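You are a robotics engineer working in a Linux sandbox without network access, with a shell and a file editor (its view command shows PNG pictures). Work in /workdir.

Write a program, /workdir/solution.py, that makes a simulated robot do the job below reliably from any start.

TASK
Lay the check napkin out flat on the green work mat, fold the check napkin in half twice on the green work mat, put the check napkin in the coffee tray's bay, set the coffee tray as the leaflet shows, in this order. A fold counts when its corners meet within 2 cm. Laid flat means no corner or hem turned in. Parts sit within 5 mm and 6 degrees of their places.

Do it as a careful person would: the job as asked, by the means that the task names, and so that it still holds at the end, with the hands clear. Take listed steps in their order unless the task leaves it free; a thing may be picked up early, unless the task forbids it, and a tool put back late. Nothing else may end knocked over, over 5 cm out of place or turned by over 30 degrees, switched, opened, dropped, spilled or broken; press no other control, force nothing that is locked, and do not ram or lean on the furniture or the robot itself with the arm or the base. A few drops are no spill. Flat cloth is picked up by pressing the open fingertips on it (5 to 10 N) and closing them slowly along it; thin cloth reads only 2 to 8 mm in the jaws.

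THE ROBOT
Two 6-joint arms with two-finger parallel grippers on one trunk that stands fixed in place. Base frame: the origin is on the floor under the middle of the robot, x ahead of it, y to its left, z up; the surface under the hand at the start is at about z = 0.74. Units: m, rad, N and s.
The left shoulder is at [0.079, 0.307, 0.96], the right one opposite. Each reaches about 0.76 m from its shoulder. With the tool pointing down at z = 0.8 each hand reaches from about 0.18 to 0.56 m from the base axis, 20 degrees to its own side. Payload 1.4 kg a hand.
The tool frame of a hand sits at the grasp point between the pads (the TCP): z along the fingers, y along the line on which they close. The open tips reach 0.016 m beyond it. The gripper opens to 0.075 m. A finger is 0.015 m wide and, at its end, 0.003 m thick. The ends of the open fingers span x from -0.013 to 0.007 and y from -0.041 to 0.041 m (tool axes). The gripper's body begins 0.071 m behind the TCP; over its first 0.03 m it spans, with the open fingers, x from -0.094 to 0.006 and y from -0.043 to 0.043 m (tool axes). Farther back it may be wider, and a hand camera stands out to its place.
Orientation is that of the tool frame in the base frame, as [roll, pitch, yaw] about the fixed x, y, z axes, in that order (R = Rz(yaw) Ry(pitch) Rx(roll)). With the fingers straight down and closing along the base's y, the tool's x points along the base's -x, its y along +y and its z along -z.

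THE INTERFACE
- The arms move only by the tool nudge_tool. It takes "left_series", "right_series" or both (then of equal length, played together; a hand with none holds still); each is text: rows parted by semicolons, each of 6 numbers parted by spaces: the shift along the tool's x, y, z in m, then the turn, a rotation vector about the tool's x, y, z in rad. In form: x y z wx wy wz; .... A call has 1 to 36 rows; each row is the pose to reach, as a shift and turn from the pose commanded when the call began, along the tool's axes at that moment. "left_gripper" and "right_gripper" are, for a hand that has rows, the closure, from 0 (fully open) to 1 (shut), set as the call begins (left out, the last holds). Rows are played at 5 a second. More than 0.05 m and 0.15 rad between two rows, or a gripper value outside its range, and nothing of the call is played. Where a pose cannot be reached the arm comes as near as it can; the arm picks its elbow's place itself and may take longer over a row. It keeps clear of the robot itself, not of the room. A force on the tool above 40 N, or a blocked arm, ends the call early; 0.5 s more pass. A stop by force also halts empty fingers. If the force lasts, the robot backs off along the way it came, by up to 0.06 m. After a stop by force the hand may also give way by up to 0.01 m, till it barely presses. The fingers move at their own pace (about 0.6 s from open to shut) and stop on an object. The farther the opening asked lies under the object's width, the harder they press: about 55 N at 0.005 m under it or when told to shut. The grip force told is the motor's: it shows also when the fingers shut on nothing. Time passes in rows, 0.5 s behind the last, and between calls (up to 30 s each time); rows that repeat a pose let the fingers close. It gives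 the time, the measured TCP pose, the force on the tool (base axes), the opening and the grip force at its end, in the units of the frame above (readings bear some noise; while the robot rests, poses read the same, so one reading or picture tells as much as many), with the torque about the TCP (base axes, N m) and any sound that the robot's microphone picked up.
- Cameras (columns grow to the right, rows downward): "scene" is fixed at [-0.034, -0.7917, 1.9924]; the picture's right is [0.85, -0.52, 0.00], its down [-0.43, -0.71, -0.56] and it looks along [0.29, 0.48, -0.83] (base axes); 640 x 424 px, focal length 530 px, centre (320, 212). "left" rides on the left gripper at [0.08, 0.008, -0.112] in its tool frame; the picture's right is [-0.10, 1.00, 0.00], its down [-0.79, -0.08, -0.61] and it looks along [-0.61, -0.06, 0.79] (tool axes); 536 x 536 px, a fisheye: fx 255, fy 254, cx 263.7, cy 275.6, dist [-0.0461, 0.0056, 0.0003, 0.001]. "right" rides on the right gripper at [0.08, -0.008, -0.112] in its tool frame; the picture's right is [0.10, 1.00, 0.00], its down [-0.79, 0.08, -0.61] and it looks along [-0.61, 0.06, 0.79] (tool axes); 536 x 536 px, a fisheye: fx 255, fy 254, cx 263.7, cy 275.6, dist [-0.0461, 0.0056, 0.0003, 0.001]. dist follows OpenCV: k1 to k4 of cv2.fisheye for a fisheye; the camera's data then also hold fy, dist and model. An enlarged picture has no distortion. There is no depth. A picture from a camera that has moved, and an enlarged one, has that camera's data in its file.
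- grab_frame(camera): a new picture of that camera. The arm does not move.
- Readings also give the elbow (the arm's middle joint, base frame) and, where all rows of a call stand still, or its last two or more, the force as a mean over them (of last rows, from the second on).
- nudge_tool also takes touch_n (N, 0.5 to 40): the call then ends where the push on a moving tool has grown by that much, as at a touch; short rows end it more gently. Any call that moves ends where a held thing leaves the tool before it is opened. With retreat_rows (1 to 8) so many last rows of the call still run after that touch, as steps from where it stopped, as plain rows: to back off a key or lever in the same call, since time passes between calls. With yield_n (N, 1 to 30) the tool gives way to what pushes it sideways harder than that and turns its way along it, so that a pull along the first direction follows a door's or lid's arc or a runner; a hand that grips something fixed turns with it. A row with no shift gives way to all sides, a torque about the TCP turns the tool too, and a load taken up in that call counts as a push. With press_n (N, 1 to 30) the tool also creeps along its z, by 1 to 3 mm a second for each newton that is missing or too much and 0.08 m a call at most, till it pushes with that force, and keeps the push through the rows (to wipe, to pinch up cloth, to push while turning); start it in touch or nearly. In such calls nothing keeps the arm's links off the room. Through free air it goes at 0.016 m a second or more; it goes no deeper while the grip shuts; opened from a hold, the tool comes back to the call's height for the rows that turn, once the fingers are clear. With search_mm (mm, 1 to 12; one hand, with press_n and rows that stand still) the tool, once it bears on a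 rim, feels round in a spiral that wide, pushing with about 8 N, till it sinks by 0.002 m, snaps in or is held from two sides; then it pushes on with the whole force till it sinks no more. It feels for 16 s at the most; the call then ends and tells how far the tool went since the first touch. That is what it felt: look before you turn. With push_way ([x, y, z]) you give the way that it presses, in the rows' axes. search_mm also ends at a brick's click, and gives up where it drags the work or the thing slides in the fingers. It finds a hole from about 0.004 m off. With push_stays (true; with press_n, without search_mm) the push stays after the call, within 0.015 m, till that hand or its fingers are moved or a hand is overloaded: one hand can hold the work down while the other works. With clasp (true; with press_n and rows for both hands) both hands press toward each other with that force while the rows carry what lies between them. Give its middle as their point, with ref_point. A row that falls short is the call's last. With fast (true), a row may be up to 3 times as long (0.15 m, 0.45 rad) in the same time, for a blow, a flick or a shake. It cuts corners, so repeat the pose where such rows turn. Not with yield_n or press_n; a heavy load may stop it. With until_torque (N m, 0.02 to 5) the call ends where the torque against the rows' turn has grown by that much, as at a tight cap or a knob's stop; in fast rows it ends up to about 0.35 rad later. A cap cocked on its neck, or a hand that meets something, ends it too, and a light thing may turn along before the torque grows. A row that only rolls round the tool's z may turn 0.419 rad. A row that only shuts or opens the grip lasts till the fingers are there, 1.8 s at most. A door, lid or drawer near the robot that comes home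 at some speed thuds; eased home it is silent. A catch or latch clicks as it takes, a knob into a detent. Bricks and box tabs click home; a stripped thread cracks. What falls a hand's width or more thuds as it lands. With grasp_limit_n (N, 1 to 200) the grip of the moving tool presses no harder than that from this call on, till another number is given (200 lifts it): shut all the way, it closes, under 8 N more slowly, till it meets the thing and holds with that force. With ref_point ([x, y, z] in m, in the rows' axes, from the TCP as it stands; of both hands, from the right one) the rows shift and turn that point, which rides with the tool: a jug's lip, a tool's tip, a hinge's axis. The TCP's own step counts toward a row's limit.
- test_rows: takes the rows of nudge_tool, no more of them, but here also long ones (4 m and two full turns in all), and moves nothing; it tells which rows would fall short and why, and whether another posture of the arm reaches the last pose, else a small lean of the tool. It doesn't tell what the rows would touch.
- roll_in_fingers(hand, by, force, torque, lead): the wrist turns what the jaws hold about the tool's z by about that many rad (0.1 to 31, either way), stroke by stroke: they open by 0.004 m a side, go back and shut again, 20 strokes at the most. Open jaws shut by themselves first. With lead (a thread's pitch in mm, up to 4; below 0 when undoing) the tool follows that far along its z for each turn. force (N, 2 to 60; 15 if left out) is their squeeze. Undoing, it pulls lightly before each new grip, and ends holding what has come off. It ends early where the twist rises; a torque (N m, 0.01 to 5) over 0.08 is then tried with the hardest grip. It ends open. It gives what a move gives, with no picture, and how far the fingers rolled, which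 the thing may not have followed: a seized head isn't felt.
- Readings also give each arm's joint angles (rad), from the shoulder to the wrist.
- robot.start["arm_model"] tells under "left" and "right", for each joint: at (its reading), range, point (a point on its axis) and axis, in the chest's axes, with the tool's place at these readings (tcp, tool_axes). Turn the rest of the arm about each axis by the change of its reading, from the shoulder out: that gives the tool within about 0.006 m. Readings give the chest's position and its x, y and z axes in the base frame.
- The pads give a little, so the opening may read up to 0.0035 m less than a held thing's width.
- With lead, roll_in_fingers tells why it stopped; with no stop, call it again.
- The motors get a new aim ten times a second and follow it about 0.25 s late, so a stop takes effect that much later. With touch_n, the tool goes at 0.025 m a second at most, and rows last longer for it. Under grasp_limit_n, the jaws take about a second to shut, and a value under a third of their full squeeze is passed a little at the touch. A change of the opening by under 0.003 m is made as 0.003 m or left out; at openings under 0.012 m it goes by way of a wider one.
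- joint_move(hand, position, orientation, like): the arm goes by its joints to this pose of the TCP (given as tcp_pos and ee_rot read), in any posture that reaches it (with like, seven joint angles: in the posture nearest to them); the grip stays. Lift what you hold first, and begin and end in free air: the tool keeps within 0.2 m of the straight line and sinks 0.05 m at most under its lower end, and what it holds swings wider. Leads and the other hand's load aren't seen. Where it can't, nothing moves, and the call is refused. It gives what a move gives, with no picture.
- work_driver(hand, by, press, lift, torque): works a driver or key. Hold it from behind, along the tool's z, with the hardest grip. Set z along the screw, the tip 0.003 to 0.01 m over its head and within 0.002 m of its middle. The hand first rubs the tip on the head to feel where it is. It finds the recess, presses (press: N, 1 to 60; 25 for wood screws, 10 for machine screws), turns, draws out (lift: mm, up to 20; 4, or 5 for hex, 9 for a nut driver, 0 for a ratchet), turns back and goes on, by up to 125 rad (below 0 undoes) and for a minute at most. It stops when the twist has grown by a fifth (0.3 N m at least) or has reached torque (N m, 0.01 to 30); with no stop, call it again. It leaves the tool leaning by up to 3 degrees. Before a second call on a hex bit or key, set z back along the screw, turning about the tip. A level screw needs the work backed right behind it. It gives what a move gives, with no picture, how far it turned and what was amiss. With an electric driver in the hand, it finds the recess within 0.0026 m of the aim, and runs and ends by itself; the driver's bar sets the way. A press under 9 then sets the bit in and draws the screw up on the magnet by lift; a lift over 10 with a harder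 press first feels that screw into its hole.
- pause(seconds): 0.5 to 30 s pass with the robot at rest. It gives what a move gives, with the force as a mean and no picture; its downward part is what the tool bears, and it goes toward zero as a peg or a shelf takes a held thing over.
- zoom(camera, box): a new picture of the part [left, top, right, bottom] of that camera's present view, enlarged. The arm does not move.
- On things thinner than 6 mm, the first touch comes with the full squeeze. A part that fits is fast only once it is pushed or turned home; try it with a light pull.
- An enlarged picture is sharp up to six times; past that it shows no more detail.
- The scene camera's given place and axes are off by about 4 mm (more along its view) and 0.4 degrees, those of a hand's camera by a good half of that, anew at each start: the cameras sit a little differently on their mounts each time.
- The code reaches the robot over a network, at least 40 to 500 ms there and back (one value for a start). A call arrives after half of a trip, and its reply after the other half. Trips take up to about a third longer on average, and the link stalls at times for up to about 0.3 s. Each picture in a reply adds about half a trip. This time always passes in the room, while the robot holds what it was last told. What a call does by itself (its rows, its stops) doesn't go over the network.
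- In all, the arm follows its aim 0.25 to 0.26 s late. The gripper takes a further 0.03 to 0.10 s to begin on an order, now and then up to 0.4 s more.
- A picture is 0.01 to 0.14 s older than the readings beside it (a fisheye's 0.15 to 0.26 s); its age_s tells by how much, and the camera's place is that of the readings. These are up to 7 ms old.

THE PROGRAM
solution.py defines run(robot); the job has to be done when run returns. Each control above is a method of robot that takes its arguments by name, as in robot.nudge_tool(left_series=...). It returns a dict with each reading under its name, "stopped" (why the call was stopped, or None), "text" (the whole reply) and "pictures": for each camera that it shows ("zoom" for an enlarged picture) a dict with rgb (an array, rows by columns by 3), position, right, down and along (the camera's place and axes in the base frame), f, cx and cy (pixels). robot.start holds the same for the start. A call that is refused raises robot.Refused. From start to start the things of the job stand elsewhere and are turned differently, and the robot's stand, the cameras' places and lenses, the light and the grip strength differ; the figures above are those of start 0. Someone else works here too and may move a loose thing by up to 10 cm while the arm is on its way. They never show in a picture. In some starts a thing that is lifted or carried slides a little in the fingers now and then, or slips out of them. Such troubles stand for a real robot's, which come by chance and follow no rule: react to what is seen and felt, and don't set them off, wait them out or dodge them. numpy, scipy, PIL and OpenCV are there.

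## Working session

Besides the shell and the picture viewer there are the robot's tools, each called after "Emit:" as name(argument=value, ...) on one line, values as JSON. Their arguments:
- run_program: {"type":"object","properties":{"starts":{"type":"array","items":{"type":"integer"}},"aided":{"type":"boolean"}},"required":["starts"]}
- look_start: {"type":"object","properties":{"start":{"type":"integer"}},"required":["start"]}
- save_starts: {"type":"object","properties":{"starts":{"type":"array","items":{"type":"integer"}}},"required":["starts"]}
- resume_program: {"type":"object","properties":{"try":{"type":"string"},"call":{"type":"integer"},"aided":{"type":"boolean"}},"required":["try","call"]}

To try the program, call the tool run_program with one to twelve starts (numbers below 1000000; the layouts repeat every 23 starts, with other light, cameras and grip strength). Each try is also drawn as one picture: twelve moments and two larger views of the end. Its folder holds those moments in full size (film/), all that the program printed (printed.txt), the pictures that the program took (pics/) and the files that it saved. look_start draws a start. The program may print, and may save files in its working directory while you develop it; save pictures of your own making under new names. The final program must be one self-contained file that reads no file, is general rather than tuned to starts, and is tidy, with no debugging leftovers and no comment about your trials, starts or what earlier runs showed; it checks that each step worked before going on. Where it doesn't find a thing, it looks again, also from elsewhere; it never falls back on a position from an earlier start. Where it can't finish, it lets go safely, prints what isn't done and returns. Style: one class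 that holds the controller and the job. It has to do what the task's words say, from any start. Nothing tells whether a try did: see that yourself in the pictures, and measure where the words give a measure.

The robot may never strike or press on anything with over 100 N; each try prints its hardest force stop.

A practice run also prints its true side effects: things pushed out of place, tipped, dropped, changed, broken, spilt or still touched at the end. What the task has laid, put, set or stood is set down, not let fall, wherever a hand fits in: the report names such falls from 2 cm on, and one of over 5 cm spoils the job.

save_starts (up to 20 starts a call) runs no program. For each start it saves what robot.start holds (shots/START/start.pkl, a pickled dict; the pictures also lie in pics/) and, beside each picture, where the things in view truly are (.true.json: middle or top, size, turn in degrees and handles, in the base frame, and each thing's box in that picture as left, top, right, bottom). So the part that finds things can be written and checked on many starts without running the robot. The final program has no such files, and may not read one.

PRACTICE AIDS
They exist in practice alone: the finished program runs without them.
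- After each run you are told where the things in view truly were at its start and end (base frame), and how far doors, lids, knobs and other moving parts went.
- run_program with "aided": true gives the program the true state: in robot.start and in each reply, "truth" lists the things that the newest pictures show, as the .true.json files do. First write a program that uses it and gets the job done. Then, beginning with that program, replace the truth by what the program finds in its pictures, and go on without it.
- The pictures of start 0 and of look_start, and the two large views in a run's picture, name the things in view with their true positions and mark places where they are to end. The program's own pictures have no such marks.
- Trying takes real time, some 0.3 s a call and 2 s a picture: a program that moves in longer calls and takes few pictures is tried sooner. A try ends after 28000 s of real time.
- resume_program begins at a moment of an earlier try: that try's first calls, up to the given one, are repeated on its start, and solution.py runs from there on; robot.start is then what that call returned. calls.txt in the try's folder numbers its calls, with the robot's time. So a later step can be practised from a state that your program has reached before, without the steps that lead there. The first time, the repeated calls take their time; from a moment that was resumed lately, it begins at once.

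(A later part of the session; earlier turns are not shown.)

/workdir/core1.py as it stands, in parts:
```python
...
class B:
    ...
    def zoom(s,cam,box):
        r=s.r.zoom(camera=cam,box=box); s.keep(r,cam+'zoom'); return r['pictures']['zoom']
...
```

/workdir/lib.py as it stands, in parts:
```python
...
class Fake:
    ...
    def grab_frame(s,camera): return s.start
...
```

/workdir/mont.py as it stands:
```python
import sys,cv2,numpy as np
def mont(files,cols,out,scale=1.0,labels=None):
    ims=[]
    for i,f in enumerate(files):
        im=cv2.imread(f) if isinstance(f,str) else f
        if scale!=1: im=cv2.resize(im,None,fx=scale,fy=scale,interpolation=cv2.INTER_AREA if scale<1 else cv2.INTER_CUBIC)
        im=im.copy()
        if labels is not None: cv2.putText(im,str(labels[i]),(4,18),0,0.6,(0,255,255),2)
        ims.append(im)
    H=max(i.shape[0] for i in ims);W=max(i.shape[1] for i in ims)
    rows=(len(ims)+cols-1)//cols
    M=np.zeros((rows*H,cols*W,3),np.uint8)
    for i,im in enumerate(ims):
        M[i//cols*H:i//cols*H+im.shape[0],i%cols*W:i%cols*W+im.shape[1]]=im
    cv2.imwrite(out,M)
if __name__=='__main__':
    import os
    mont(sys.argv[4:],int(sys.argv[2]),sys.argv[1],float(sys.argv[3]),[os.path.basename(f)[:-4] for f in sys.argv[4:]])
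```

View /workdir/v/a.png

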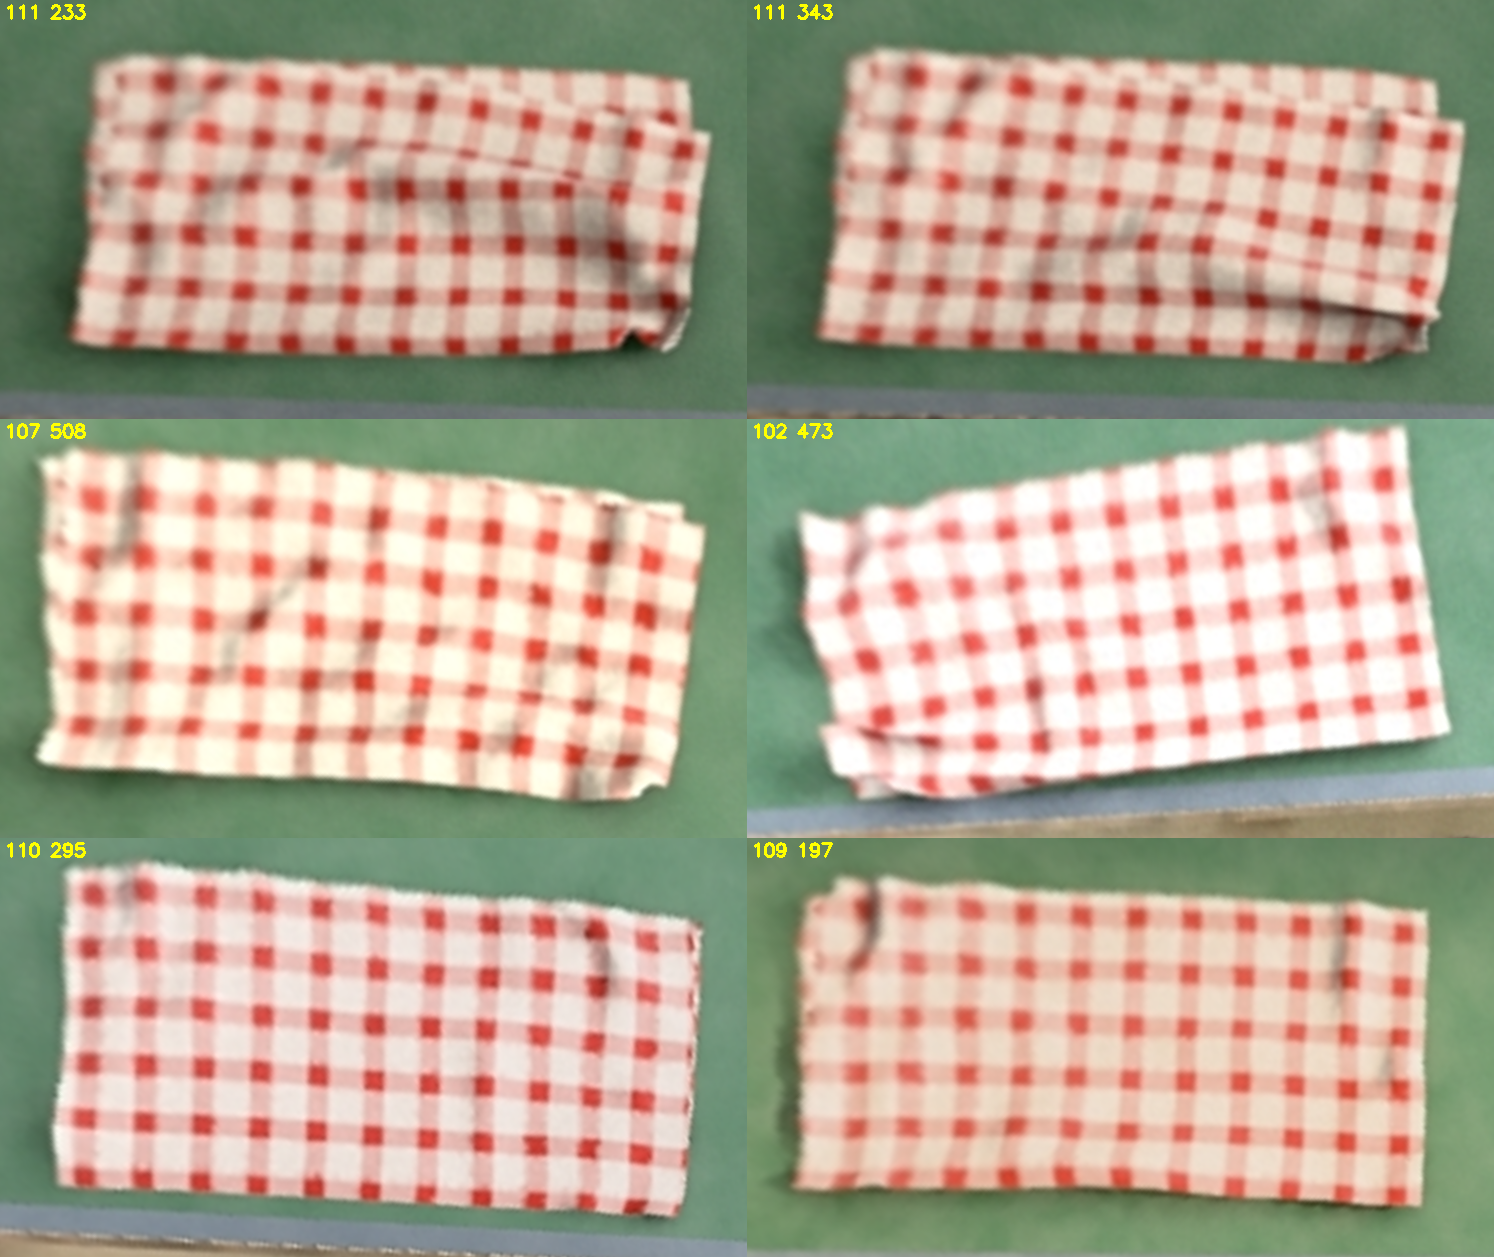

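```bash
cd /workdir; cat > e_rel.py <<'EOF'
import numpy as np, cv2
from scipy.spatial.transform import Rotation as Ro
H=('left','right')
def run(robot):
    r=robot.start; n=[0]
    R={h:Ro.from_euler('xyz',r[h+'_ee_rot']).as_matrix() for h in H}
    sc=robot.grab_frame(camera='scene')['pictures']['scene']
    p=np.array(r['right_tcp_pos'])+[0.06,0.04,0]; l=(p-sc['position'])@np.array([sc[a] for a in('right','down','along')]).T; u,v=l[:2]/l[2]*sc['f']+[sc['cx'],sc['cy']]
    def snap(tag):
        a=robot.grab_frame(camera='right')['pictures']['right']['rgb'][60:400,98:438]
        b=cv2.resize(robot.zoom(camera='scene',box=[int(u-50),int(v-50),int(u+50),int(v+50)])['pictures']['zoom']['rgb'],(340,340),interpolation=cv2.INTER_AREA)
        n[0]+=1; cv2.imwrite('snap%02d_%s.png'%(n[0],tag),np.vstack([a,b])[...,::-1])
    def go(rows,w=None,tag=None):
        # rows: (up, along the fingers backward, outward)
        k={h+'_series':';'.join('%.5f %.5f %.5f 0 0 0'%tuple(R[h].T@[0,(1 if h=='left' else -1)*o,up]-[0,0,back]) for up,back,o in rows) for h in H}
        if w is not None: k.update({h+'_gripper':1-w/.075 for h in H})
        q=robot.nudge_tool(**k); print(tag,q['stopped'],[(q[h+'_tcp_pos'],q[h+'_grip_width'],q[h+'_contact_force']) for h in H])
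        if tag: snap(tag)
    print([(r[h+'_tcp_pos'],r[h+'_grip_width'],r[h+'_contact_force']) for h in H])
    for s in STEPS:
        go(*s) if not isinstance(s,str) else snap(s)
EOF
cat > rel.sh <<'EOF'
#!/bin/bash
(cat e_rel.py; echo "STEPS=$1") > solution.py; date
EOF
cat > rs.py <<'EOF'
import sys
from lib import *
F=[f for a in sys.argv[1:] for f in sorted(glob.glob('runs/%s*/snap*.png'%a))]
mont([cv2.imread(f) for f in F],6,'v/a.png',.75,[f[5:8]+f.split('/')[-1][6:-4] for f in F])
EOF
chmod +x rel.sh; ./rel.sh "['before',([(0,0,0)],.02,'open'),([(.02,0,0)],None,'up2'),([(.025,0,0)],None,'up45'),([(.04,0,0),(.065,0,0)],None,'up11')]"
```

```text
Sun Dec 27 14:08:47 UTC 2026
```

Emit:
resume_program(try="117_start111", call=141)

```text
start 111: the program ran to its end; ended at 235 s after 15 calls; force stops 0; side effects: none; picture: runs/118_start111/film.png
truly, at the start (base frame, m): check napkin middle [0.481, 0.035, 0.763], its own corners [[0.52, 0.163, 0.743], [0.489, 0.046, 0.74], [0.372, -0.06, 0.741], [0.527, 0.026, 0.751]], 20% lying open; green work mat top [0.52, 0.05, 0.74], turned 0.0 degrees; coffee tray's bay top [0.449, -0.318, 0.746], turned -87.0 degrees; coffee tray middle [0.544, -0.313, 0.75], turned -87.0 degrees; blue coffee beaker middle [0.341, 0.409, 0.771], turned -86.0 degrees; blue coffee beaker middle [0.431, 0.329, 0.771], turned -86.0 degrees; cream pourer middle [0.516, 0.335, 0.778], turned -86.0 degrees; small tumbler middle [0.511, 0.42, 0.782], turned -86.0 degrees; small tumbler middle [0.601, 0.34, 0.782], turned -86.0 degrees; yellow sugar pot middle [0.426, 0.414, 0.77], turned -86.0 degrees; sugar pot lid middle [0.347, 0.324, 0.759], turned -86.0 degrees; crockery tray middle [0.471, 0.375, 0.746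], turned -86.0 degrees
truly, at the end (base frame, m): check napkin middle [0.375, -0.087, 0.743], its own corners [[0.452, 0.087, 0.741], [0.454, 0.07, 0.743], [0.423, -0.261, 0.741], [0.454, -0.248, 0.741]], 50% lying open; green work mat top [0.52, 0.05, 0.74], turned 0.0 degrees; coffee tray's bay top [0.41, -0.511, 0.746], turned -141.0 degrees; coffee tray middle [0.469, -0.585, 0.75], turned -141.0 degrees; blue coffee beaker middle [0.341, 0.409, 0.771], turned -86.0 degrees; blue coffee beaker middle [0.431, 0.329, 0.771], turned -86.0 degrees; cream pourer middle [0.516, 0.335, 0.778], turned -86.0 degrees; small tumbler middle [0.511, 0.42, 0.782], turned -86.0 degrees; small tumbler middle [0.601, 0.34, 0.782], turned -86.0 degrees; yellow sugar pot middle [0.426, 0.414, 0.77], turned -86.0 degrees; sugar pot lid middle [0.347, 0.324, 0.759], turned -86.0 degrees; crockery tray middle [0.471, 0.375, 0.746], turned -86.0 degrees
[([0.296, 0.0589, 0.7616], 0.0019, [0.3, -0.9, 0.0]), ([0.293, -0.2335, 0.7536], 0.0015, [-0.1, -0.8, 2.0])]
open None [([0.2972, 0.0595, 0.7615], 0.02, [-0.7, 0.1, 3.2]), ([0.2941, -0.2339, 0.7538], 0.0204, [-0.3, 0.1, 3.4])]
up2 None [([0.293, 0.0654, 0.7728], 0.02, [0.5, 0.2, -0.1]), ([0.2859, -0.2375, 0.7685], 0.0204, [-0.3, -0.3, -0.8])]
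up45 None [([0.2937, 0.0644, 0.7979], 0.02, [-0.4, -0.1, -1.1]), ([0.2874, -0.2366, 0.7937], 0.0204, [0.4, -0.5, -0.8])]
up11 None [([0.2928, 0.0623, 0.8603], 0.02, [0.7, 0.7, -1.4]), ([0.2877, -0.2363, 0.8571], 0.0204, [-0.8, -0.3, -1.7])]
```

```bash
cd /workdir; python3 rs.py 118
```

```text
(no output)
```

View /workdir/v/a.png

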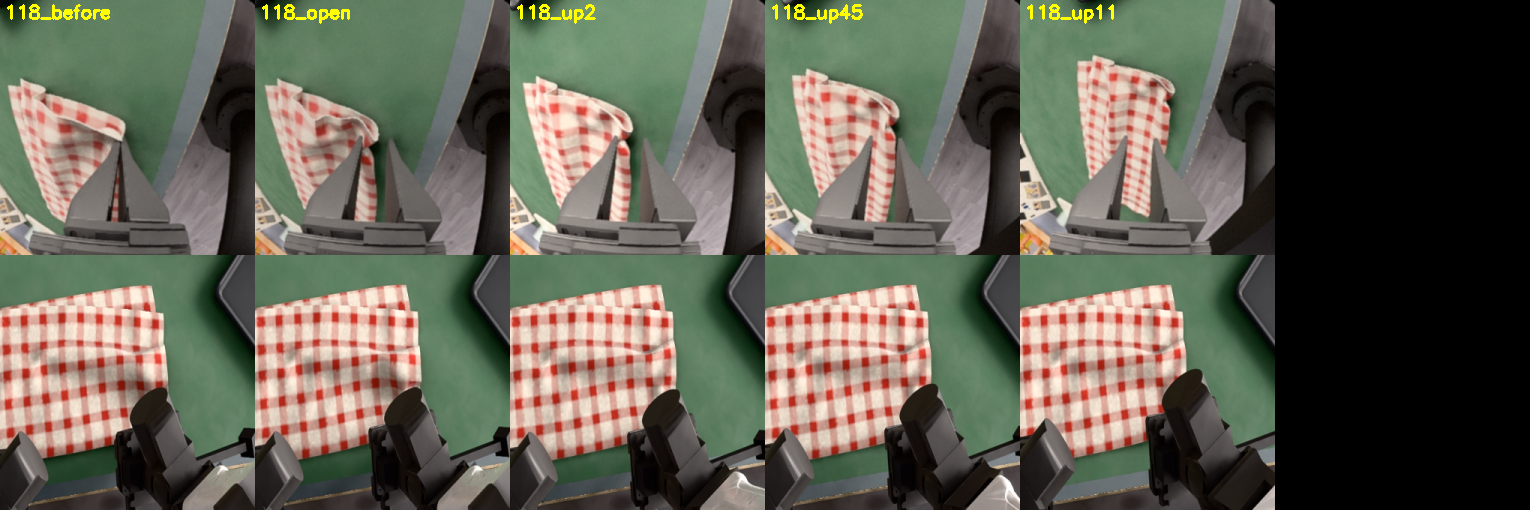

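```bash
cd /workdir; wc -l src/*; cat src/l_cloth.py
```

```text
    79 src/a_head.py
   211 src/b_geom.py
    95 src/c_tray.py
   315 src/d_napkin.py
   135 src/dev.py
   182 src/e_parts.py
   472 src/k_motion.py
   568 src/l_cloth.py
   233 src/m_parts.py
    29 src/z_run.py
  2319 total

    # ------------------------------------------------------------ handling the napkin

    def read_napkin(self, view, middle, half=0.29):
        off_limits = [(self.tray, TRAY_HALF + 0.008), (self.crockery, CROCKERY_HALF + 0.008)]
        return read_napkin(view, middle, off_limits, half)

    def find_napkin(self):
        """Look at the napkin from above, and from elsewhere till a view shows all of it."""
        work = self.work + [NAPKIN / 2, 0]
        place, best = self.napkin_at, None
        for hand, z, back, aside in (("right", 1.04, 0.12, 0), ("right", 1.08, 0.12, -0.15), ("left", 1.06, 0.12, 0.1),
                                     ("left", 1.08, 0.18, 0.25), ("right", 1.08, 0.18, -0.3)):
            place = place if best or place is self.napkin_at and not aside else work + [0, aside]
            self.travel({h: self.viewpoint(h, place, z, back) if h == hand else self.parked(h) for h in HANDS}, hold=1)
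            napkin = self.read_napkin(self.look(hand), place)
            if napkin and (not best or napkin["area"] > best["area"] or napkin["cut"].sum() < 8):
                best, place = napkin, napkin["middle"]
                if napkin["cut"].sum() < 8:
                    break
        if not best:
            raise Trouble("the napkin isn't found")
        self.napkin_at = best["middle"]
        return best

    def refined(self, hand, napkin, place, about=None):
        """A place on the napkin, corrected by a close look from the hand over it. Where it is known
        about where it lies, the pattern can't mislead by a whole check."""
        closer = self.read_napkin(self.look(hand), place, 0.25)
        if not closer:
            raise Trouble("the napkin has moved")
        guess, reach = (np.zeros(2), 0.04) if about is None else (about - place, 0.014)
        shift, fit = shift_between(napkin, closer, place - 0.012 * self.goal[hand][1][:2, 0], guess, reach)
        self.pr("SHIFT", hand, shift, fit)
        if fit < 0.7 or length(shift - guess) > 0.035:
            raise Trouble("the napkin has moved")
        return place + shift

    def holds_cloth(self, hand):
        return 0.0003 < self.width(hand) < 0.02

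    def press_on_cloth(self, grips, shifts=None, opening=None):
        """Press the fingertips on the mat. The arms give a little toward their shoulders."""
        poses = {}
        for hand, (place, *stance) in grips.items():
            place = place + 0.002 * unit(place - self.shoulder(hand)) + (shifts[hand] if shifts else 0)
            poses[hand] = standing(place, 0.002, *stance)
        self.move(poses, pace=0.015, opening=opening, push=dict.fromkeys(grips, -7 * UP), slips=True)

    def work_jaws(self, grips, start, end, outward):
        """Take the pressed jaws from one opening to another, while each hand moves so that only
        its outward fingertip slides."""
        for width in np.linspace(start, end, 5)[1:]:
            shifts = {hand: (width - start) / 2 * outward[hand] for hand in grips}
            self.press_on_cloth(grips, shifts, dict.fromkeys(grips, width) if end > start else None)
            if end < start:
                self.jaws(dict.fromkeys(grips, width), grasp_limit_n=30, slips=True)

    def hover(self, grips, opening, z=0.085):
        """Go over grips, which map a hand to (place, heading, lean[, tilt]), to look closely."""
        poses = {hand: standing(place, z, *stance) for hand, (place, *stance) in grips.items()}
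        self.travel({**{hand: self.parked(hand) for hand in HANDS}, **poses},
                    opening=dict.fromkeys(grips, opening), hold=1)

    def come_down(self, grips):
        self.move({hand: standing(place, 0.022, *stance) for hand, (place, *stance) in grips.items()}, pace=0.03)
        self.settle(grips, within=0.002, tries=2)
        self.press_on_cloth(grips)

    def centre(self, hand, napkin, aim, grip, within):
        """Come down anew till a place on the napkin lies midway between the pressed fingertips.
        Gives the grip, and where that place is seen."""
        place, *stance = grip
        seen = place
        for left in (2, 1, 0):
            tip, axes = self.pose(hand)
            seen = self.refined(hand, napkin, aim, seen)
            miss = (seen - tip[:2]) @ axes[:2, 1]
            self.pr("MISS", hand, (1000 * miss * axes[:2, 1]).round(1), self.reply[hand + "_moment"], self.width(hand))
            if abs(miss) < within or not left:
                return (place, *stance), seen
            place = place + 0.8 * miss * axes[:2, 1]
            self.come_down({hand: (place, *stance)})

    def pinch(self, napkin, aims, exact=False):
        """Pinch up the napkin at the grips over which the hands hover."""
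        grips = {hand: (self.refined(hand, napkin, place), *stance) for hand, (place, *stance) in aims.items()}
        self.come_down(grips)
        for hand in grips if exact else ():
            self.centre(hand, napkin, aims[hand][0], grips[hand], 0.002)
        self.snap("press")
        self.shut_on_cloth(grips)

    def shut_on_cloth(self, hands):
        """Shut the pressed jaws, gently at first, and ease them off the mat."""
        for limit in (30, 200):
            self.jaws(dict.fromkeys(hands, 0), grasp_limit_n=limit, slips=True)
        self.snap("shut")
        self.move({hand: self.raised(hand, self.goal[hand][0][2] + 0.01) for hand in hands}, pace=0.01, slips=True)
        self.pr("W", [self.width(hand) for hand in hands])
        if not all(map(self.holds_cloth, hands)):
            raise Trouble("a pinch came up empty")

    def scoop(self, hand, napkin, edge, heading):
        """Take all layers at the left edge: one fingertip holds them down while the other, set on
        the mat beside them, pushes them up against it. Gives the place on the napkin that is held,
        as it was read, and how far the napkin was dragged along."""
        inward, stance = way(heading - 90), (heading, 5, -2.5)
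        aim, mark = edge + (PLEAT - SCOOP / 2) * inward, edge + 0.11 * inward
        self.hover({hand: (aim, *stance)}, SCOOP)
        grip = self.refined(hand, napkin, aim), *stance
        self.come_down({hand: grip})
        grip, seen = self.centre(hand, napkin, aim, grip, 0.003)
        before = self.refined(hand, napkin, mark, mark + seen - aim)
        self.work_jaws({hand: grip}, SCOOP, 0, {hand: -inward})
        self.pr("SCOOPED", self.width(hand))
        if self.width(hand) > 0.0055 + 2 * self.slack:
            self.work_jaws({hand: (grip[0] + SCOOP / 2 * inward, *stance)}, 0, SCOOP, {hand: -inward})
            self.move({hand: self.raised(hand)})
            raise Trouble("the cloth has bunched in the jaws")
        dragged = self.refined(hand, napkin, mark, before - 0.006 * inward) - before
        held = self.pose(hand)[0][:2] - (seen - aim) - dragged
        self.shut_on_cloth([hand])
        return held, dragged

    def let_go(self, opening=PINCH):
        self.jaws(dict.fromkeys(HANDS, opening))
        self.snap("open")
        self.move({hand: self.raised(hand) for hand in HANDS})

    def span(self):
        return length(self.pose("left")[0] - self.pose("right")[0])

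    def held(self, grips, middle, z, span, along=90, lean=10):
        """Both hands' poses, with the line from the right to the left one turned to a heading."""
        turn = wrap(along - heading_of(grips["left"][0] - grips["right"][0]))
        poses = {}
        for hand, (_, heading, _) in grips.items():
            place = middle + SIDE[hand] * span / 2 * way(along)
            bearing = heading_of(place - self.shoulder(hand))
            heading = bearing + np.clip(wrap(heading - bearing) + turn, -103, 103)
            facing = -SIDE[hand] * way(along) @ way(heading)
            apart = facing * np.clip(250 * (0.24 - span), 0, 25)
            poses[hand] = at_height(place, TABLE + z), pointing(heading, lean + apart)
        return poses

    def lay(self, grips, start, end, drop, span, tilt, swing=None):
        """Lay what hangs by its drop from both hands, drawing it from one place to another. The
        fingertips tilt ahead, so that a hem can't roll under, or back, so that a fold lies even.
        Where stubs hang beside the grips, the hands swing (back, inward) as these land."""
        run, back = length(end - start), unit(start - end)
        spare = max(run - drop - 0.02, 0)
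        steps = [(run, drop + 0.015, 0), (run - 0.03 - 0.7 * spare, drop - 0.015 - 0.2 * spare, 0),
                 (0.058 + 0.5 * spare, 0.055, 0)]
        if swing:
            rear, slack = swing[0], np.clip(span - 0.178, 0, 2 * swing[1])
            steps += [(0.03, 0.042, 0), (0.008 - 0.3 * rear, 0.034, 0), (0.008 + 0.35 * rear, 0.02, 0.7 * slack),
                      (0.008 + 0.7 * rear, 0.008, slack), (0.008 + 0.7 * rear, 0.004, slack), (0, 0.004, 0)]
        else:
            steps += [(0.008 + 0.5 * spare, 0.02, 0), (0.004, 0.012, 0), (0, 0.006, 0)]
        tilted = rotation(np.radians(tilt) * np.cross(UP, np.r_[back, 0]))
        poses = [{hand: (tip, tilted @ axes if z < 0.06 else axes)
                  for hand, (tip, axes) in self.held(grips, end + short * back, z, span - slack).items()}
                 for short, z, slack in steps]
        self.move(poses[0], pace=0.035, hold=3)
        self.snap("high")
        for part, pace in ((poses[1:5], 0.028), (poses[5:], 0.009)) if swing else ((poses[1:], 0.028),):
            self.move({hand: [pose[hand] for pose in part] for hand in HANDS}, pace=pace)
            self.snap("down")

    def grips_near(self, hand, napkin, tip, line):
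        """Grips on a tip of the outline, as (cost, (place, heading, lean)). A pinch takes best
        where it closes along the weave with both fingertips on the cloth."""
        places = napkin["places"][napkin["mask"] & (length(napkin["places"] - tip) < 0.06)]
        places = places[np.argsort(length(places - tip))]
        weave = looked_up(napkin, "weave", places).mean()
        inward = unit(places.mean(0) - tip)
        options = [(tip + 0.02 * inward, heading_of(inward) + turn, cost)
                   for turn, cost in ((0, 50), (180, 55), (45, 75), (-45, 75), (90, 90), (-90, 90))]
        for heading in np.degrees(np.angle(weave)) / 4 + np.arange(0, 360, 90) if abs(weave) > 0.4 else ():
            fits = pinchable(napkin, places, heading)
            if fits.any() and length(places[fits.argmax()] - tip) < 0.048:
                options.append((places[fits.argmax()], heading, 12 * abs(np.sin(np.radians(heading - line)))))
        grips = []
        for place, heading, cost in sorted(options, key=lambda option: option[2]):
            stance = len(grips) < 3 and self.stance(
                hand, place, [(heading + turn, abs(turn)) for turn in (0, 10, -10)], most_lean=40)
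            for lean in (stance[1], stance[1] + 20) if stance else ():
                if lean <= 40:
                    grips.append((cost + 0.7 * lean, (place, stance[0], lean)))
        return grips

    def has_room(self, grips):
        """Whether the hands can take these grips and carry the napkin by them."""
        span = length(grips["left"][0] - grips["right"][0])
        poses = [{hand: standing(place, z, *stance) for hand, (place, *stance) in grips.items()} for z in (0, 0.11)]
        poses.append(self.held(grips, self.work + [0.15, 0], 0.33, span - PINCH))
        return span > 0.12 and all(self.room(pose, spare=0.025) > 0.008 for pose in poses)

    def hem_grips(self, napkin):
        """Grips that close along the best far hem near its two ends, or None. Where a second hem
        may lie right under it, they keep away from the edge, so that they take only the top one."""
        narrow = min(cv2.minAreaRect(napkin["outline"].astype(np.float32))[1]) < 0.182
        doubled = self.last_step != "sides" and (narrow or (self.in_vain and napkin["area"] < 0.6))
        plans = []
        for worth, ends in hems_of(napkin, 0.026 if doubled else 0.008) if napkin["area"] > 0.37 else ():
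            grips = {}
            for hand, (place, heading) in zip(HANDS, ends[::-1]):
                stance = self.stance(hand, place, [(heading - 90 + turn, abs(turn)) for turn in (0, 10, -10)])
                if stance and abs(wrap(heading - 90)) < 65:
                    grips[hand] = place, *stance
            if len(grips) == 2 and length(ends[0][0] - ends[1][0]) > 0.205 and self.has_room(grips):
                middle = (ends[0][0] + ends[1][0]) / 2
                cost = sum(0.1 * abs(heading) + 0.2 * lean for _, heading, lean in grips.values())
                cost += sum(25 * (length(middle - place) < 0.07) for place in self.tried)
                plans.append((500 * worth - cost, len(plans), grips))
                self.pr("  hem", round(500 * worth), round(cost), [(g[0].round(3), round(g[1]), g[2]) for g in grips.values()])
        return max(plans)[2] if plans and max(plans)[0] > 0 else None

    def tip_grips(self, napkin, again):
        """Grips on both ends of the napkin's longest reach that the hands can get at. Where it has
        just been drawn out, one of them is the tip that hung lowest, and no tip serves three times."""
        def merit(left, right):
            tries = sum(length((left + right) / 2 - place) < 0.04 for place in self.tried)
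            tries += sum(again and length(np.array([left, right]) - place).min() < 0.09 for place in self.held_twice)
            reach = length(left - right) - 0.1 * abs(unit(left - right)[0])
            return reach + 2 * again * max(left[0], right[0]) - 0.2 * tries

        pairs = [(left, right) for left, right in permutations(tips_of(napkin), 2) if left[1] > right[1]]
        for left, right in sorted(pairs, key=lambda pair: -merit(*pair)):
            line = heading_of(left - right)
            choices = product(*(self.grips_near(hand, napkin, tip, line) for hand, tip in zip(HANDS, (left, right))))
            for choice in sorted(choices, key=lambda choice: choice[0][0] + choice[1][0]):
                grips = dict(zip(HANDS, (grip for _, grip in choice)))
                if self.has_room(grips):
                    return grips
        raise Trouble("the napkin is out of reach")

    def hang(self, grips, z=0.345):
        """Lift the napkin and draw it taut between the hands. Gives their distance."""
        over = self.work + [0.15, 0]
        span = min(self.span() - 0.006, 0.29)
        self.travel(self.held(grips, over, z, span), height=TABLE + 0.15, pace=0.035)
        while span < 0.34 and span - self.span() < 0.006:
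            span += 0.008 if span < 0.25 else 0.012
            self.move(self.held(grips, over, z, span))
        self.pr("SPAN", span, self.span())
        self.nap("hang")
        return self.span() - 0.003
< truncated lines 262-325 >
...ove(fingertips(start, radius, -angle / 2, 0.002), pace=0.012, push=push)
        path = [fingertips(start + share * (end - start) + np.sin(np.pi * share) * detour, radius,
                           (share - 0.5) * angle, 0.002) for share in np.linspace(0.125, 1, 8)]
        self.move({hand: [poses[hand] for poses in path] for hand in HANDS}, pace=0.018, push=push)
        self.move({hand: self.raised(hand) for hand in HANDS})

    def spread(self, napkin):
        """One step toward lying flat. A heap is drawn out by its tips and then by its best hem. What
        stays turned in after that is brought to the front or back, and hung from the sides."""
        last, area = self.last_step, napkin["area"]
        self.napkin_at = self.work + [NAPKIN / 2, 0]
        if area > self.widest + 0.01:
            self.widest, self.in_vain = area, 0
        if last != "sides" and self.in_vain < 3 and area > 0.55:
            angle = best_turn(napkin) if area > 0.85 else turn_to_hem(napkin, again=last == "hem")
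            astray = area > 0.85 and length(napkin["middle"] - self.napkin_at) > 0.07
            if last != "turn" and (abs(angle) > 25 or astray):
                self.last_step = "turn"
                return self.turn_napkin(napkin, angle)
            if area > 0.85:
                self.last_step = "sides"
                return self.spread_by_sides(napkin)
        grips = (self.in_vain < 3 or last == "sides") and self.hem_grips(napkin)
        self.last_step = "hem" if grips else "tips"
        grips = grips or self.tip_grips(napkin, again=last == "tips")
        self.tried = self.tried[-3:] + [(grips["left"][0] + grips["right"][0]) / 2]
        if self.last_step == "hem":
            self.spread_by_hem(napkin, grips)
            self.in_vain, self.tried = self.in_vain + 1, []
        else:
            self.spread_by_tips(napkin, grips)
            nearer = min(HANDS, key=lambda hand: grips[hand][0][0])
            self.held_twice = [self.goal[nearer][0][:2]] if last == "tips" else []
            self.widest, self.in_vain, self.tried = 0, 0, []

    def fold_lengthwise(self, napkin):
        """Pinch up both ends of the middle line, lift the napkin by them and lay it down double.
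        Where the cloth is skewed so that the next fold would part the corners, the line is turned."""
        middles = side_middles(napkin)
        first = (middles @ way(90)).argmax()
        right, left = halving_thread(napkin, heading_of(middles[first] - middles[first - 2]))
        line = heading_of(left - right)
        inset = 0.015 * way(line) + np.clip(0.125 * skew_of(napkin) + 0.0015, 0, 0.0045) * way(line - 90)
        grips = {hand: (end - SIDE[hand] * inset, line + 90 + 90 * SIDE[hand], 10)
                 for hand, end in zip(HANDS, (left, right))}
        if not self.has_room(grips):
            raise Trouble("the napkin's sides are out of reach")
        self.hover(grips, 0.034)
        self.pinch(napkin, grips, exact=True)
        left, right = (self.goal[hand][0][:2] for hand in HANDS)
        span = length(left - right)
        self.move(self.held(grips, (left + right) / 2, 0.205, span, line), pace=0.025)
        self.pr("SPAN", span, self.span())
        self.nap("hang")
        self.lay(grips, self.fold_at + [0.255, 0], self.fold_at, 0.175, span, -25)
        self.let_go(0.02)
        self.napkin_at = self.fold_at + [NAPKIN / 4, 0]

    def fold_over(self, napkin):
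        """Carry the left end of the doubled napkin over onto the right one, turning the hand with
        it. The grip leaves the hem curled back, so that is smoothed out."""
        hand, corners = "right", quadrangle(napkin)[0]
        far_left, near_left, near_right, far_right = np.roll(corners, -(corners @ way(45)).argmax(), 0)
        across, heading = unit(far_right - far_left), heading_of(far_right - far_left) + 90
        end = (near_right + far_right) / 2
        self.hover({hand: (end - PLEAT * across, heading)}, SCOOP, 0.035)
        shift = self.refined(hand, napkin, end - 0.02 * across) - (end - 0.02 * across)
        held, dragged = self.scoop(hand, napkin, (far_left + near_left) / 2, heading)
        # The grip lands on its mirror image, short by what the fold's bend gives back.
        mirrored = far_right + held - far_left - (2 * (held - far_left) @ across + 0.007) * across
        grip, landing = self.goal[hand][0][:2], mirrored + shift + dragged - 0.002 * way(heading)
        self.pr("FOLD2 held", (1000 * (held - far_left)).round(1), "dragged", (1000 * dragged).round(1), "shift", (1000 * shift).round(1), "landing", landing)
        radius = length(landing - grip) / 2
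        self.move({hand: [standing(grip + (1 - np.cos(np.radians(angle))) / 2 * (landing - grip),
                                   0.013 + 0.85 * radius * np.sin(np.radians(angle)) ** 1.3, heading, 5,
                                   tilt=np.interp(angle, [60, 160], [0, 55]))
                          for angle in (15, 35, 60, 90, 120, 145, 165, 180)]}, pace=0.02)
        self.settle([hand], within=0.002, tries=2)
        self.jaws({hand: 0.016})
        tip, axes = self.goal[hand]
        self.move({hand: (tip - 0.07 * axes[:, 2] + 0.02 * UP, axes)}, pace=0.02)
        self.lay4("out")
        self.napkin_at, self.closed_corner = end - NAPKIN / 4 * across, heading + 135
        for aside in (0.055, 0, -0.055):
            self.smooth(end + shift + dragged + aside * way(heading), heading)
        if self.overhang(end + shift + dragged, heading) > 0.013 + self.slack:
            self.tell("the top half overhangs the bottom one")
            self.folds = None

    def smooth(self, hem, heading):
        """Hold the napkin down near its fold with the left hand, and wipe its top half out to the
        right, past a place on its hem, with one fingertip of the right hand."""
        def pin(z):
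            return standing(hem + 0.145 * way(heading + 90), z, heading, tilt=-45)

        def wipe(short, z):
            return standing(hem + (short - JAW / 2) * way(heading + 90), z, heading, tilt=-6)

        self.travel({"left": pin(0.03), "right": wipe(0.095, 0.05)}, TABLE + 0.06, opening={"left": 0, "right": JAW})
        self.move({"left": pin(0.003)}, pace=0.015, push={"left": -9 * UP})
        self.move({"right": [wipe(0.095, 0.024), wipe(0.095, 0.002), wipe(-0.012, 0.002)]}, pace=0.013)
        self.move({hand: self.raised(hand, TABLE + 0.06) for hand in HANDS})
        self.lay4("smoothed")

    def overhang(self, hem, heading):
        """How far the napkin's right edge now lies beyond a place where its bottom hem was."""
        self.hover({"right": (hem, heading)}, JAW, 0.035)
        napkin = self.read_napkin(self.look("right"), hem, 0.25)
        if not napkin:
            raise Trouble("the napkin has moved")
        ahead, aside = unplaced(np.r_[hem, heading], napkin["outline"][~napkin["cut"]]).T
        beyond = -aside[(np.abs(ahead - 0.015) < 0.045) & (np.abs(aside) < 0.035)]
        self.pr("OVERHANG", len(beyond), len(beyond) and (1000 * np.percentile(beyond, [10, 50, 90])).round(1))
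        return np.median(beyond) if len(beyond) > 10 else 0

    def put_in_bay(self, napkin):
        """Squeeze the corner in which both folds meet, swing it round and draw the napkin over the
        coffee tray's corner into the bay. Drawn so, and low, its layers keep their places. The hand
        turns ahead of the swing, which keeps the leading side from rolling under."""
        hand, inset, hitch, z = "right", 0.02, 0.135, 0.034
        corners = quadrangle(napkin)[0]
        first = (corners @ way(self.closed_corner)).argmax()
        heading = heading_of(corners[first - 2] - corners[first])
        grips = {hand: (corners[first] + inset * way(heading), heading, 0)}
        self.hover(grips, 0.05)
        self.pinch(napkin, grips)
        self.carry_note("gripped")
        pivot = self.goal[hand][0][:2] + hitch * way(heading)
        back, bay = self.tray[2] + 135, placed(self.tray, [BAY, 0])
        inside = placed(self.tray, [BAY - 0.008, -0.003])       # the napkin trails toward the cork
        end = inside - (NAPKIN / 8 ** 0.5 - inset) * way(back)

        def towing(place, z, heading):
            return standing(place, z, min(heading, heading_of(place - self.shoulder(hand)) + 109))

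        swing = [(share, heading + share * (back - heading)) for share in np.linspace(1 / 6, 1, 6)]
        path = [towing(pivot - (hitch + 0.034 * share ** 0.6) * way(turned), 0.016 + share * (z - 0.016),
                       turned + np.interp(share, [0, 0.3, 1], [0, 20, 14])) for share, turned in swing]
        path += [towing(place + short * way(back), z, back)
                 for place, short in ((bay, 0.12), (inside, 0.03), (end, 0.02))]
        self.stowed = True
        try:
            self.move({hand: path + [towing(end, 0.016, back)]}, pace=0.019)
        finally:
            self.closed_corner = heading_of(self.goal[hand][1][:, 0])
        self.carry_note("down")
        self.snap("down")
        self.jaws({hand: PINCH})
        self.move({hand: self.raised(hand, TABLE + 0.06)})
        crease = end + 0.008 * way(back)
        self.move({hand: standing(crease, 0.06, back - 90)}, opening={hand: 0.022})
        self.move({hand: standing(crease, 0.008, back - 90)}, pace=0.012, push={hand: -7 * UP}, slips=True)
        self.snap("pressed")
        self.move({hand: self.raised(hand)})

    def napkin_in_bay(self):
        """What a view from above shows of the napkin within the bay's rim, or None."""
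        self.travel({"right": self.viewpoint("right", placed(self.tray, [BAY, 0]), 1.0), "left": self.parked("left")},
                    opening={"right": JAW}, hold=1)
        view = self.look("right")
        if not self.sight_tray(view):
            self.find_tray("right")
        return read_bay(self.calibrated(view), self.tray)

    def fetch_back(self, napkin):
        """Take the napkin out of the bay by its topmost layer and lay it on the work place."""
        hand, place = "right", napkin["places"].reshape(-1, 2)[napkin["depth"].argmax()]
        stance = self.stance(hand, place, [(weave_heading(napkin) - turn, 0) for turn in (0, 90)])
        if not stance:
            raise Trouble("the napkin is out of reach")
        self.hover({hand: (place, *stance)}, PINCH)
        self.move({hand: standing(place, 0.03, *stance)})
        self.move({hand: standing(place, 0.008, *stance)}, pace=0.012, push={hand: -7 * UP}, slips=True)
        self.shut_on_cloth([hand])
        self.napkin_at = self.work + [NAPKIN / 2, 0]
        self.move({hand: [standing(place, 0.3, *stance)] + [
            standing(self.work + [0.11, aside], z, 20, 10) for aside, z in ((0.05, 0.3), (0.04, 0.2), (-0.12, 0.025))]},
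            pace=0.03)
        self.let_go()

    def release_napkin(self):
        """After a failed step: set the napkin down on the mat, open the jaws and take the hands apart."""
        apart = 0.01 * unit((self.pose("left")[0] - self.pose("right")[0]) * [1, 1, 0])
        if self.room(self.goal) < 0.03:
            self.attempt(self.move, {hand: (tip + SIDE[hand] * apart, axes) for hand, (tip, axes) in self.goal.items()})
        holding = {hand: self.goal[hand] for hand in HANDS if self.holds_cloth(hand)}
        if any(tip[2] > TABLE + 0.05 for tip, _ in holding.values()):
            shift = self.work + [0.2, 0] - np.mean([tip[:2] for tip, _ in holding.values()], 0)
            if len(holding) == 1:
                free = next(hand for hand in HANDS if hand not in holding)
                self.attempt(self.travel, {free: self.parked(free)})
            self.attempt(self.move, {hand: [(at_height(tip[:2] + shift, tip[2]), axes),
                                            (at_height(tip[:2] + shift - [0.05, 0], TABLE + 0.03), axes)]
                                     for hand, (tip, axes) in holding.items()}, pace=0.03)
        self.attempt(self.let_go)
        self.withdraw()

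    def clear_the_mat(self):
        """Choose where to work, clear of the crockery, and slide the coffee tray to the right of that,
        with a corner of its bay toward the mat."""
        crockery = placed(self.crockery, CROCKERY_HALF * np.array([[1, -1], [-1, -1]]))[:, 1].min()
        self.work = np.array([max(self.mat_edge + 0.035, 0.295), min(0.0, crockery - 0.25)])
        x = max(self.mat_edge + 0.03, 0.305)
        self.fold_at = np.array([x, min(self.work[1], np.sqrt(0.497 ** 2 - (x + 0.066) ** 2) - 0.415)])
        self.napkin_at = self.work + [NAPKIN / 2, 0]
        edge = min(self.work[1] - 0.29, self.fold_at[1] - 0.265)
        bay = np.array([min(self.mat_edge + 0.19, 0.41), edge - 0.173])
        self.stations = {"home": self.stations.get("home", self.tray), "aside": np.r_[bay - BAY * way(-54), -54],
                         "square": np.array([min(self.work[0] + 0.2, self.mat_edge + 0.28), edge - 0.13, 0]),
                         "beside": np.array([max(self.mat_edge + 0.14, 0.34), min(crockery - 0.24, 0.05), 90])}
        self.slide_tray("aside")

    def napkin_step(self):
        """Look at the napkin and take the step that it needs next. Where the last step has left it
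        untidy, the work starts anew."""
        if self.stowed:
            napkin = self.napkin_in_bay()
            self.bay_note(napkin)
            if napkin and folds_in(napkin, self.slack + 0.014, self.closed_corner) == 2:
                self.put_away = True
                self.tell("the napkin lies neatly in the bay")
                return
            self.tell("the napkin doesn't lie neatly in the bay")
            if napkin:
                self.folds = None
                self.fetch_back(napkin)
            self.stowed = False
        napkin = self.find_napkin()
        seen = folds_in(napkin, self.slack, self.closed_corner)
        self.quad_note(napkin)
        self.folds = seen if seen == 0 or (self.folds is not None and seen in (self.folds, self.folds + 1)) else None
        self.lay4("folds %s" % self.folds)
        self.tell(f"the napkin lies {napkin['area']:.0%} open, {STATES[self.folds]}")
        if self.folds is None:
            self.spread(napkin)
            self.tell(f"spreading step done: {self.last_step}")
        else:
            self.widest, self.last_step = 0, None
            (self.fold_lengthwise, self.fold_over, self.put_in_bay)[self.folds](napkin)

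    def do_napkin(self):
        """Flatten, fold and stow the napkin. The longer that takes, the nearer to the allowed
        2 cm a fold may come."""
        failures = 0
        for step in range(self.P.get("steps", MOST_STEPS)):
            self.slack = min(0.0002 * step, 0.004)
            if self.attempt(self.napkin_step):
                failures = 0
            else:
                self.release_napkin()
                failures += 1
            if self.put_away:
                return
            if failures > 2:
                self.folds = None
        raise Trouble("the napkin doesn't come out neat")
```

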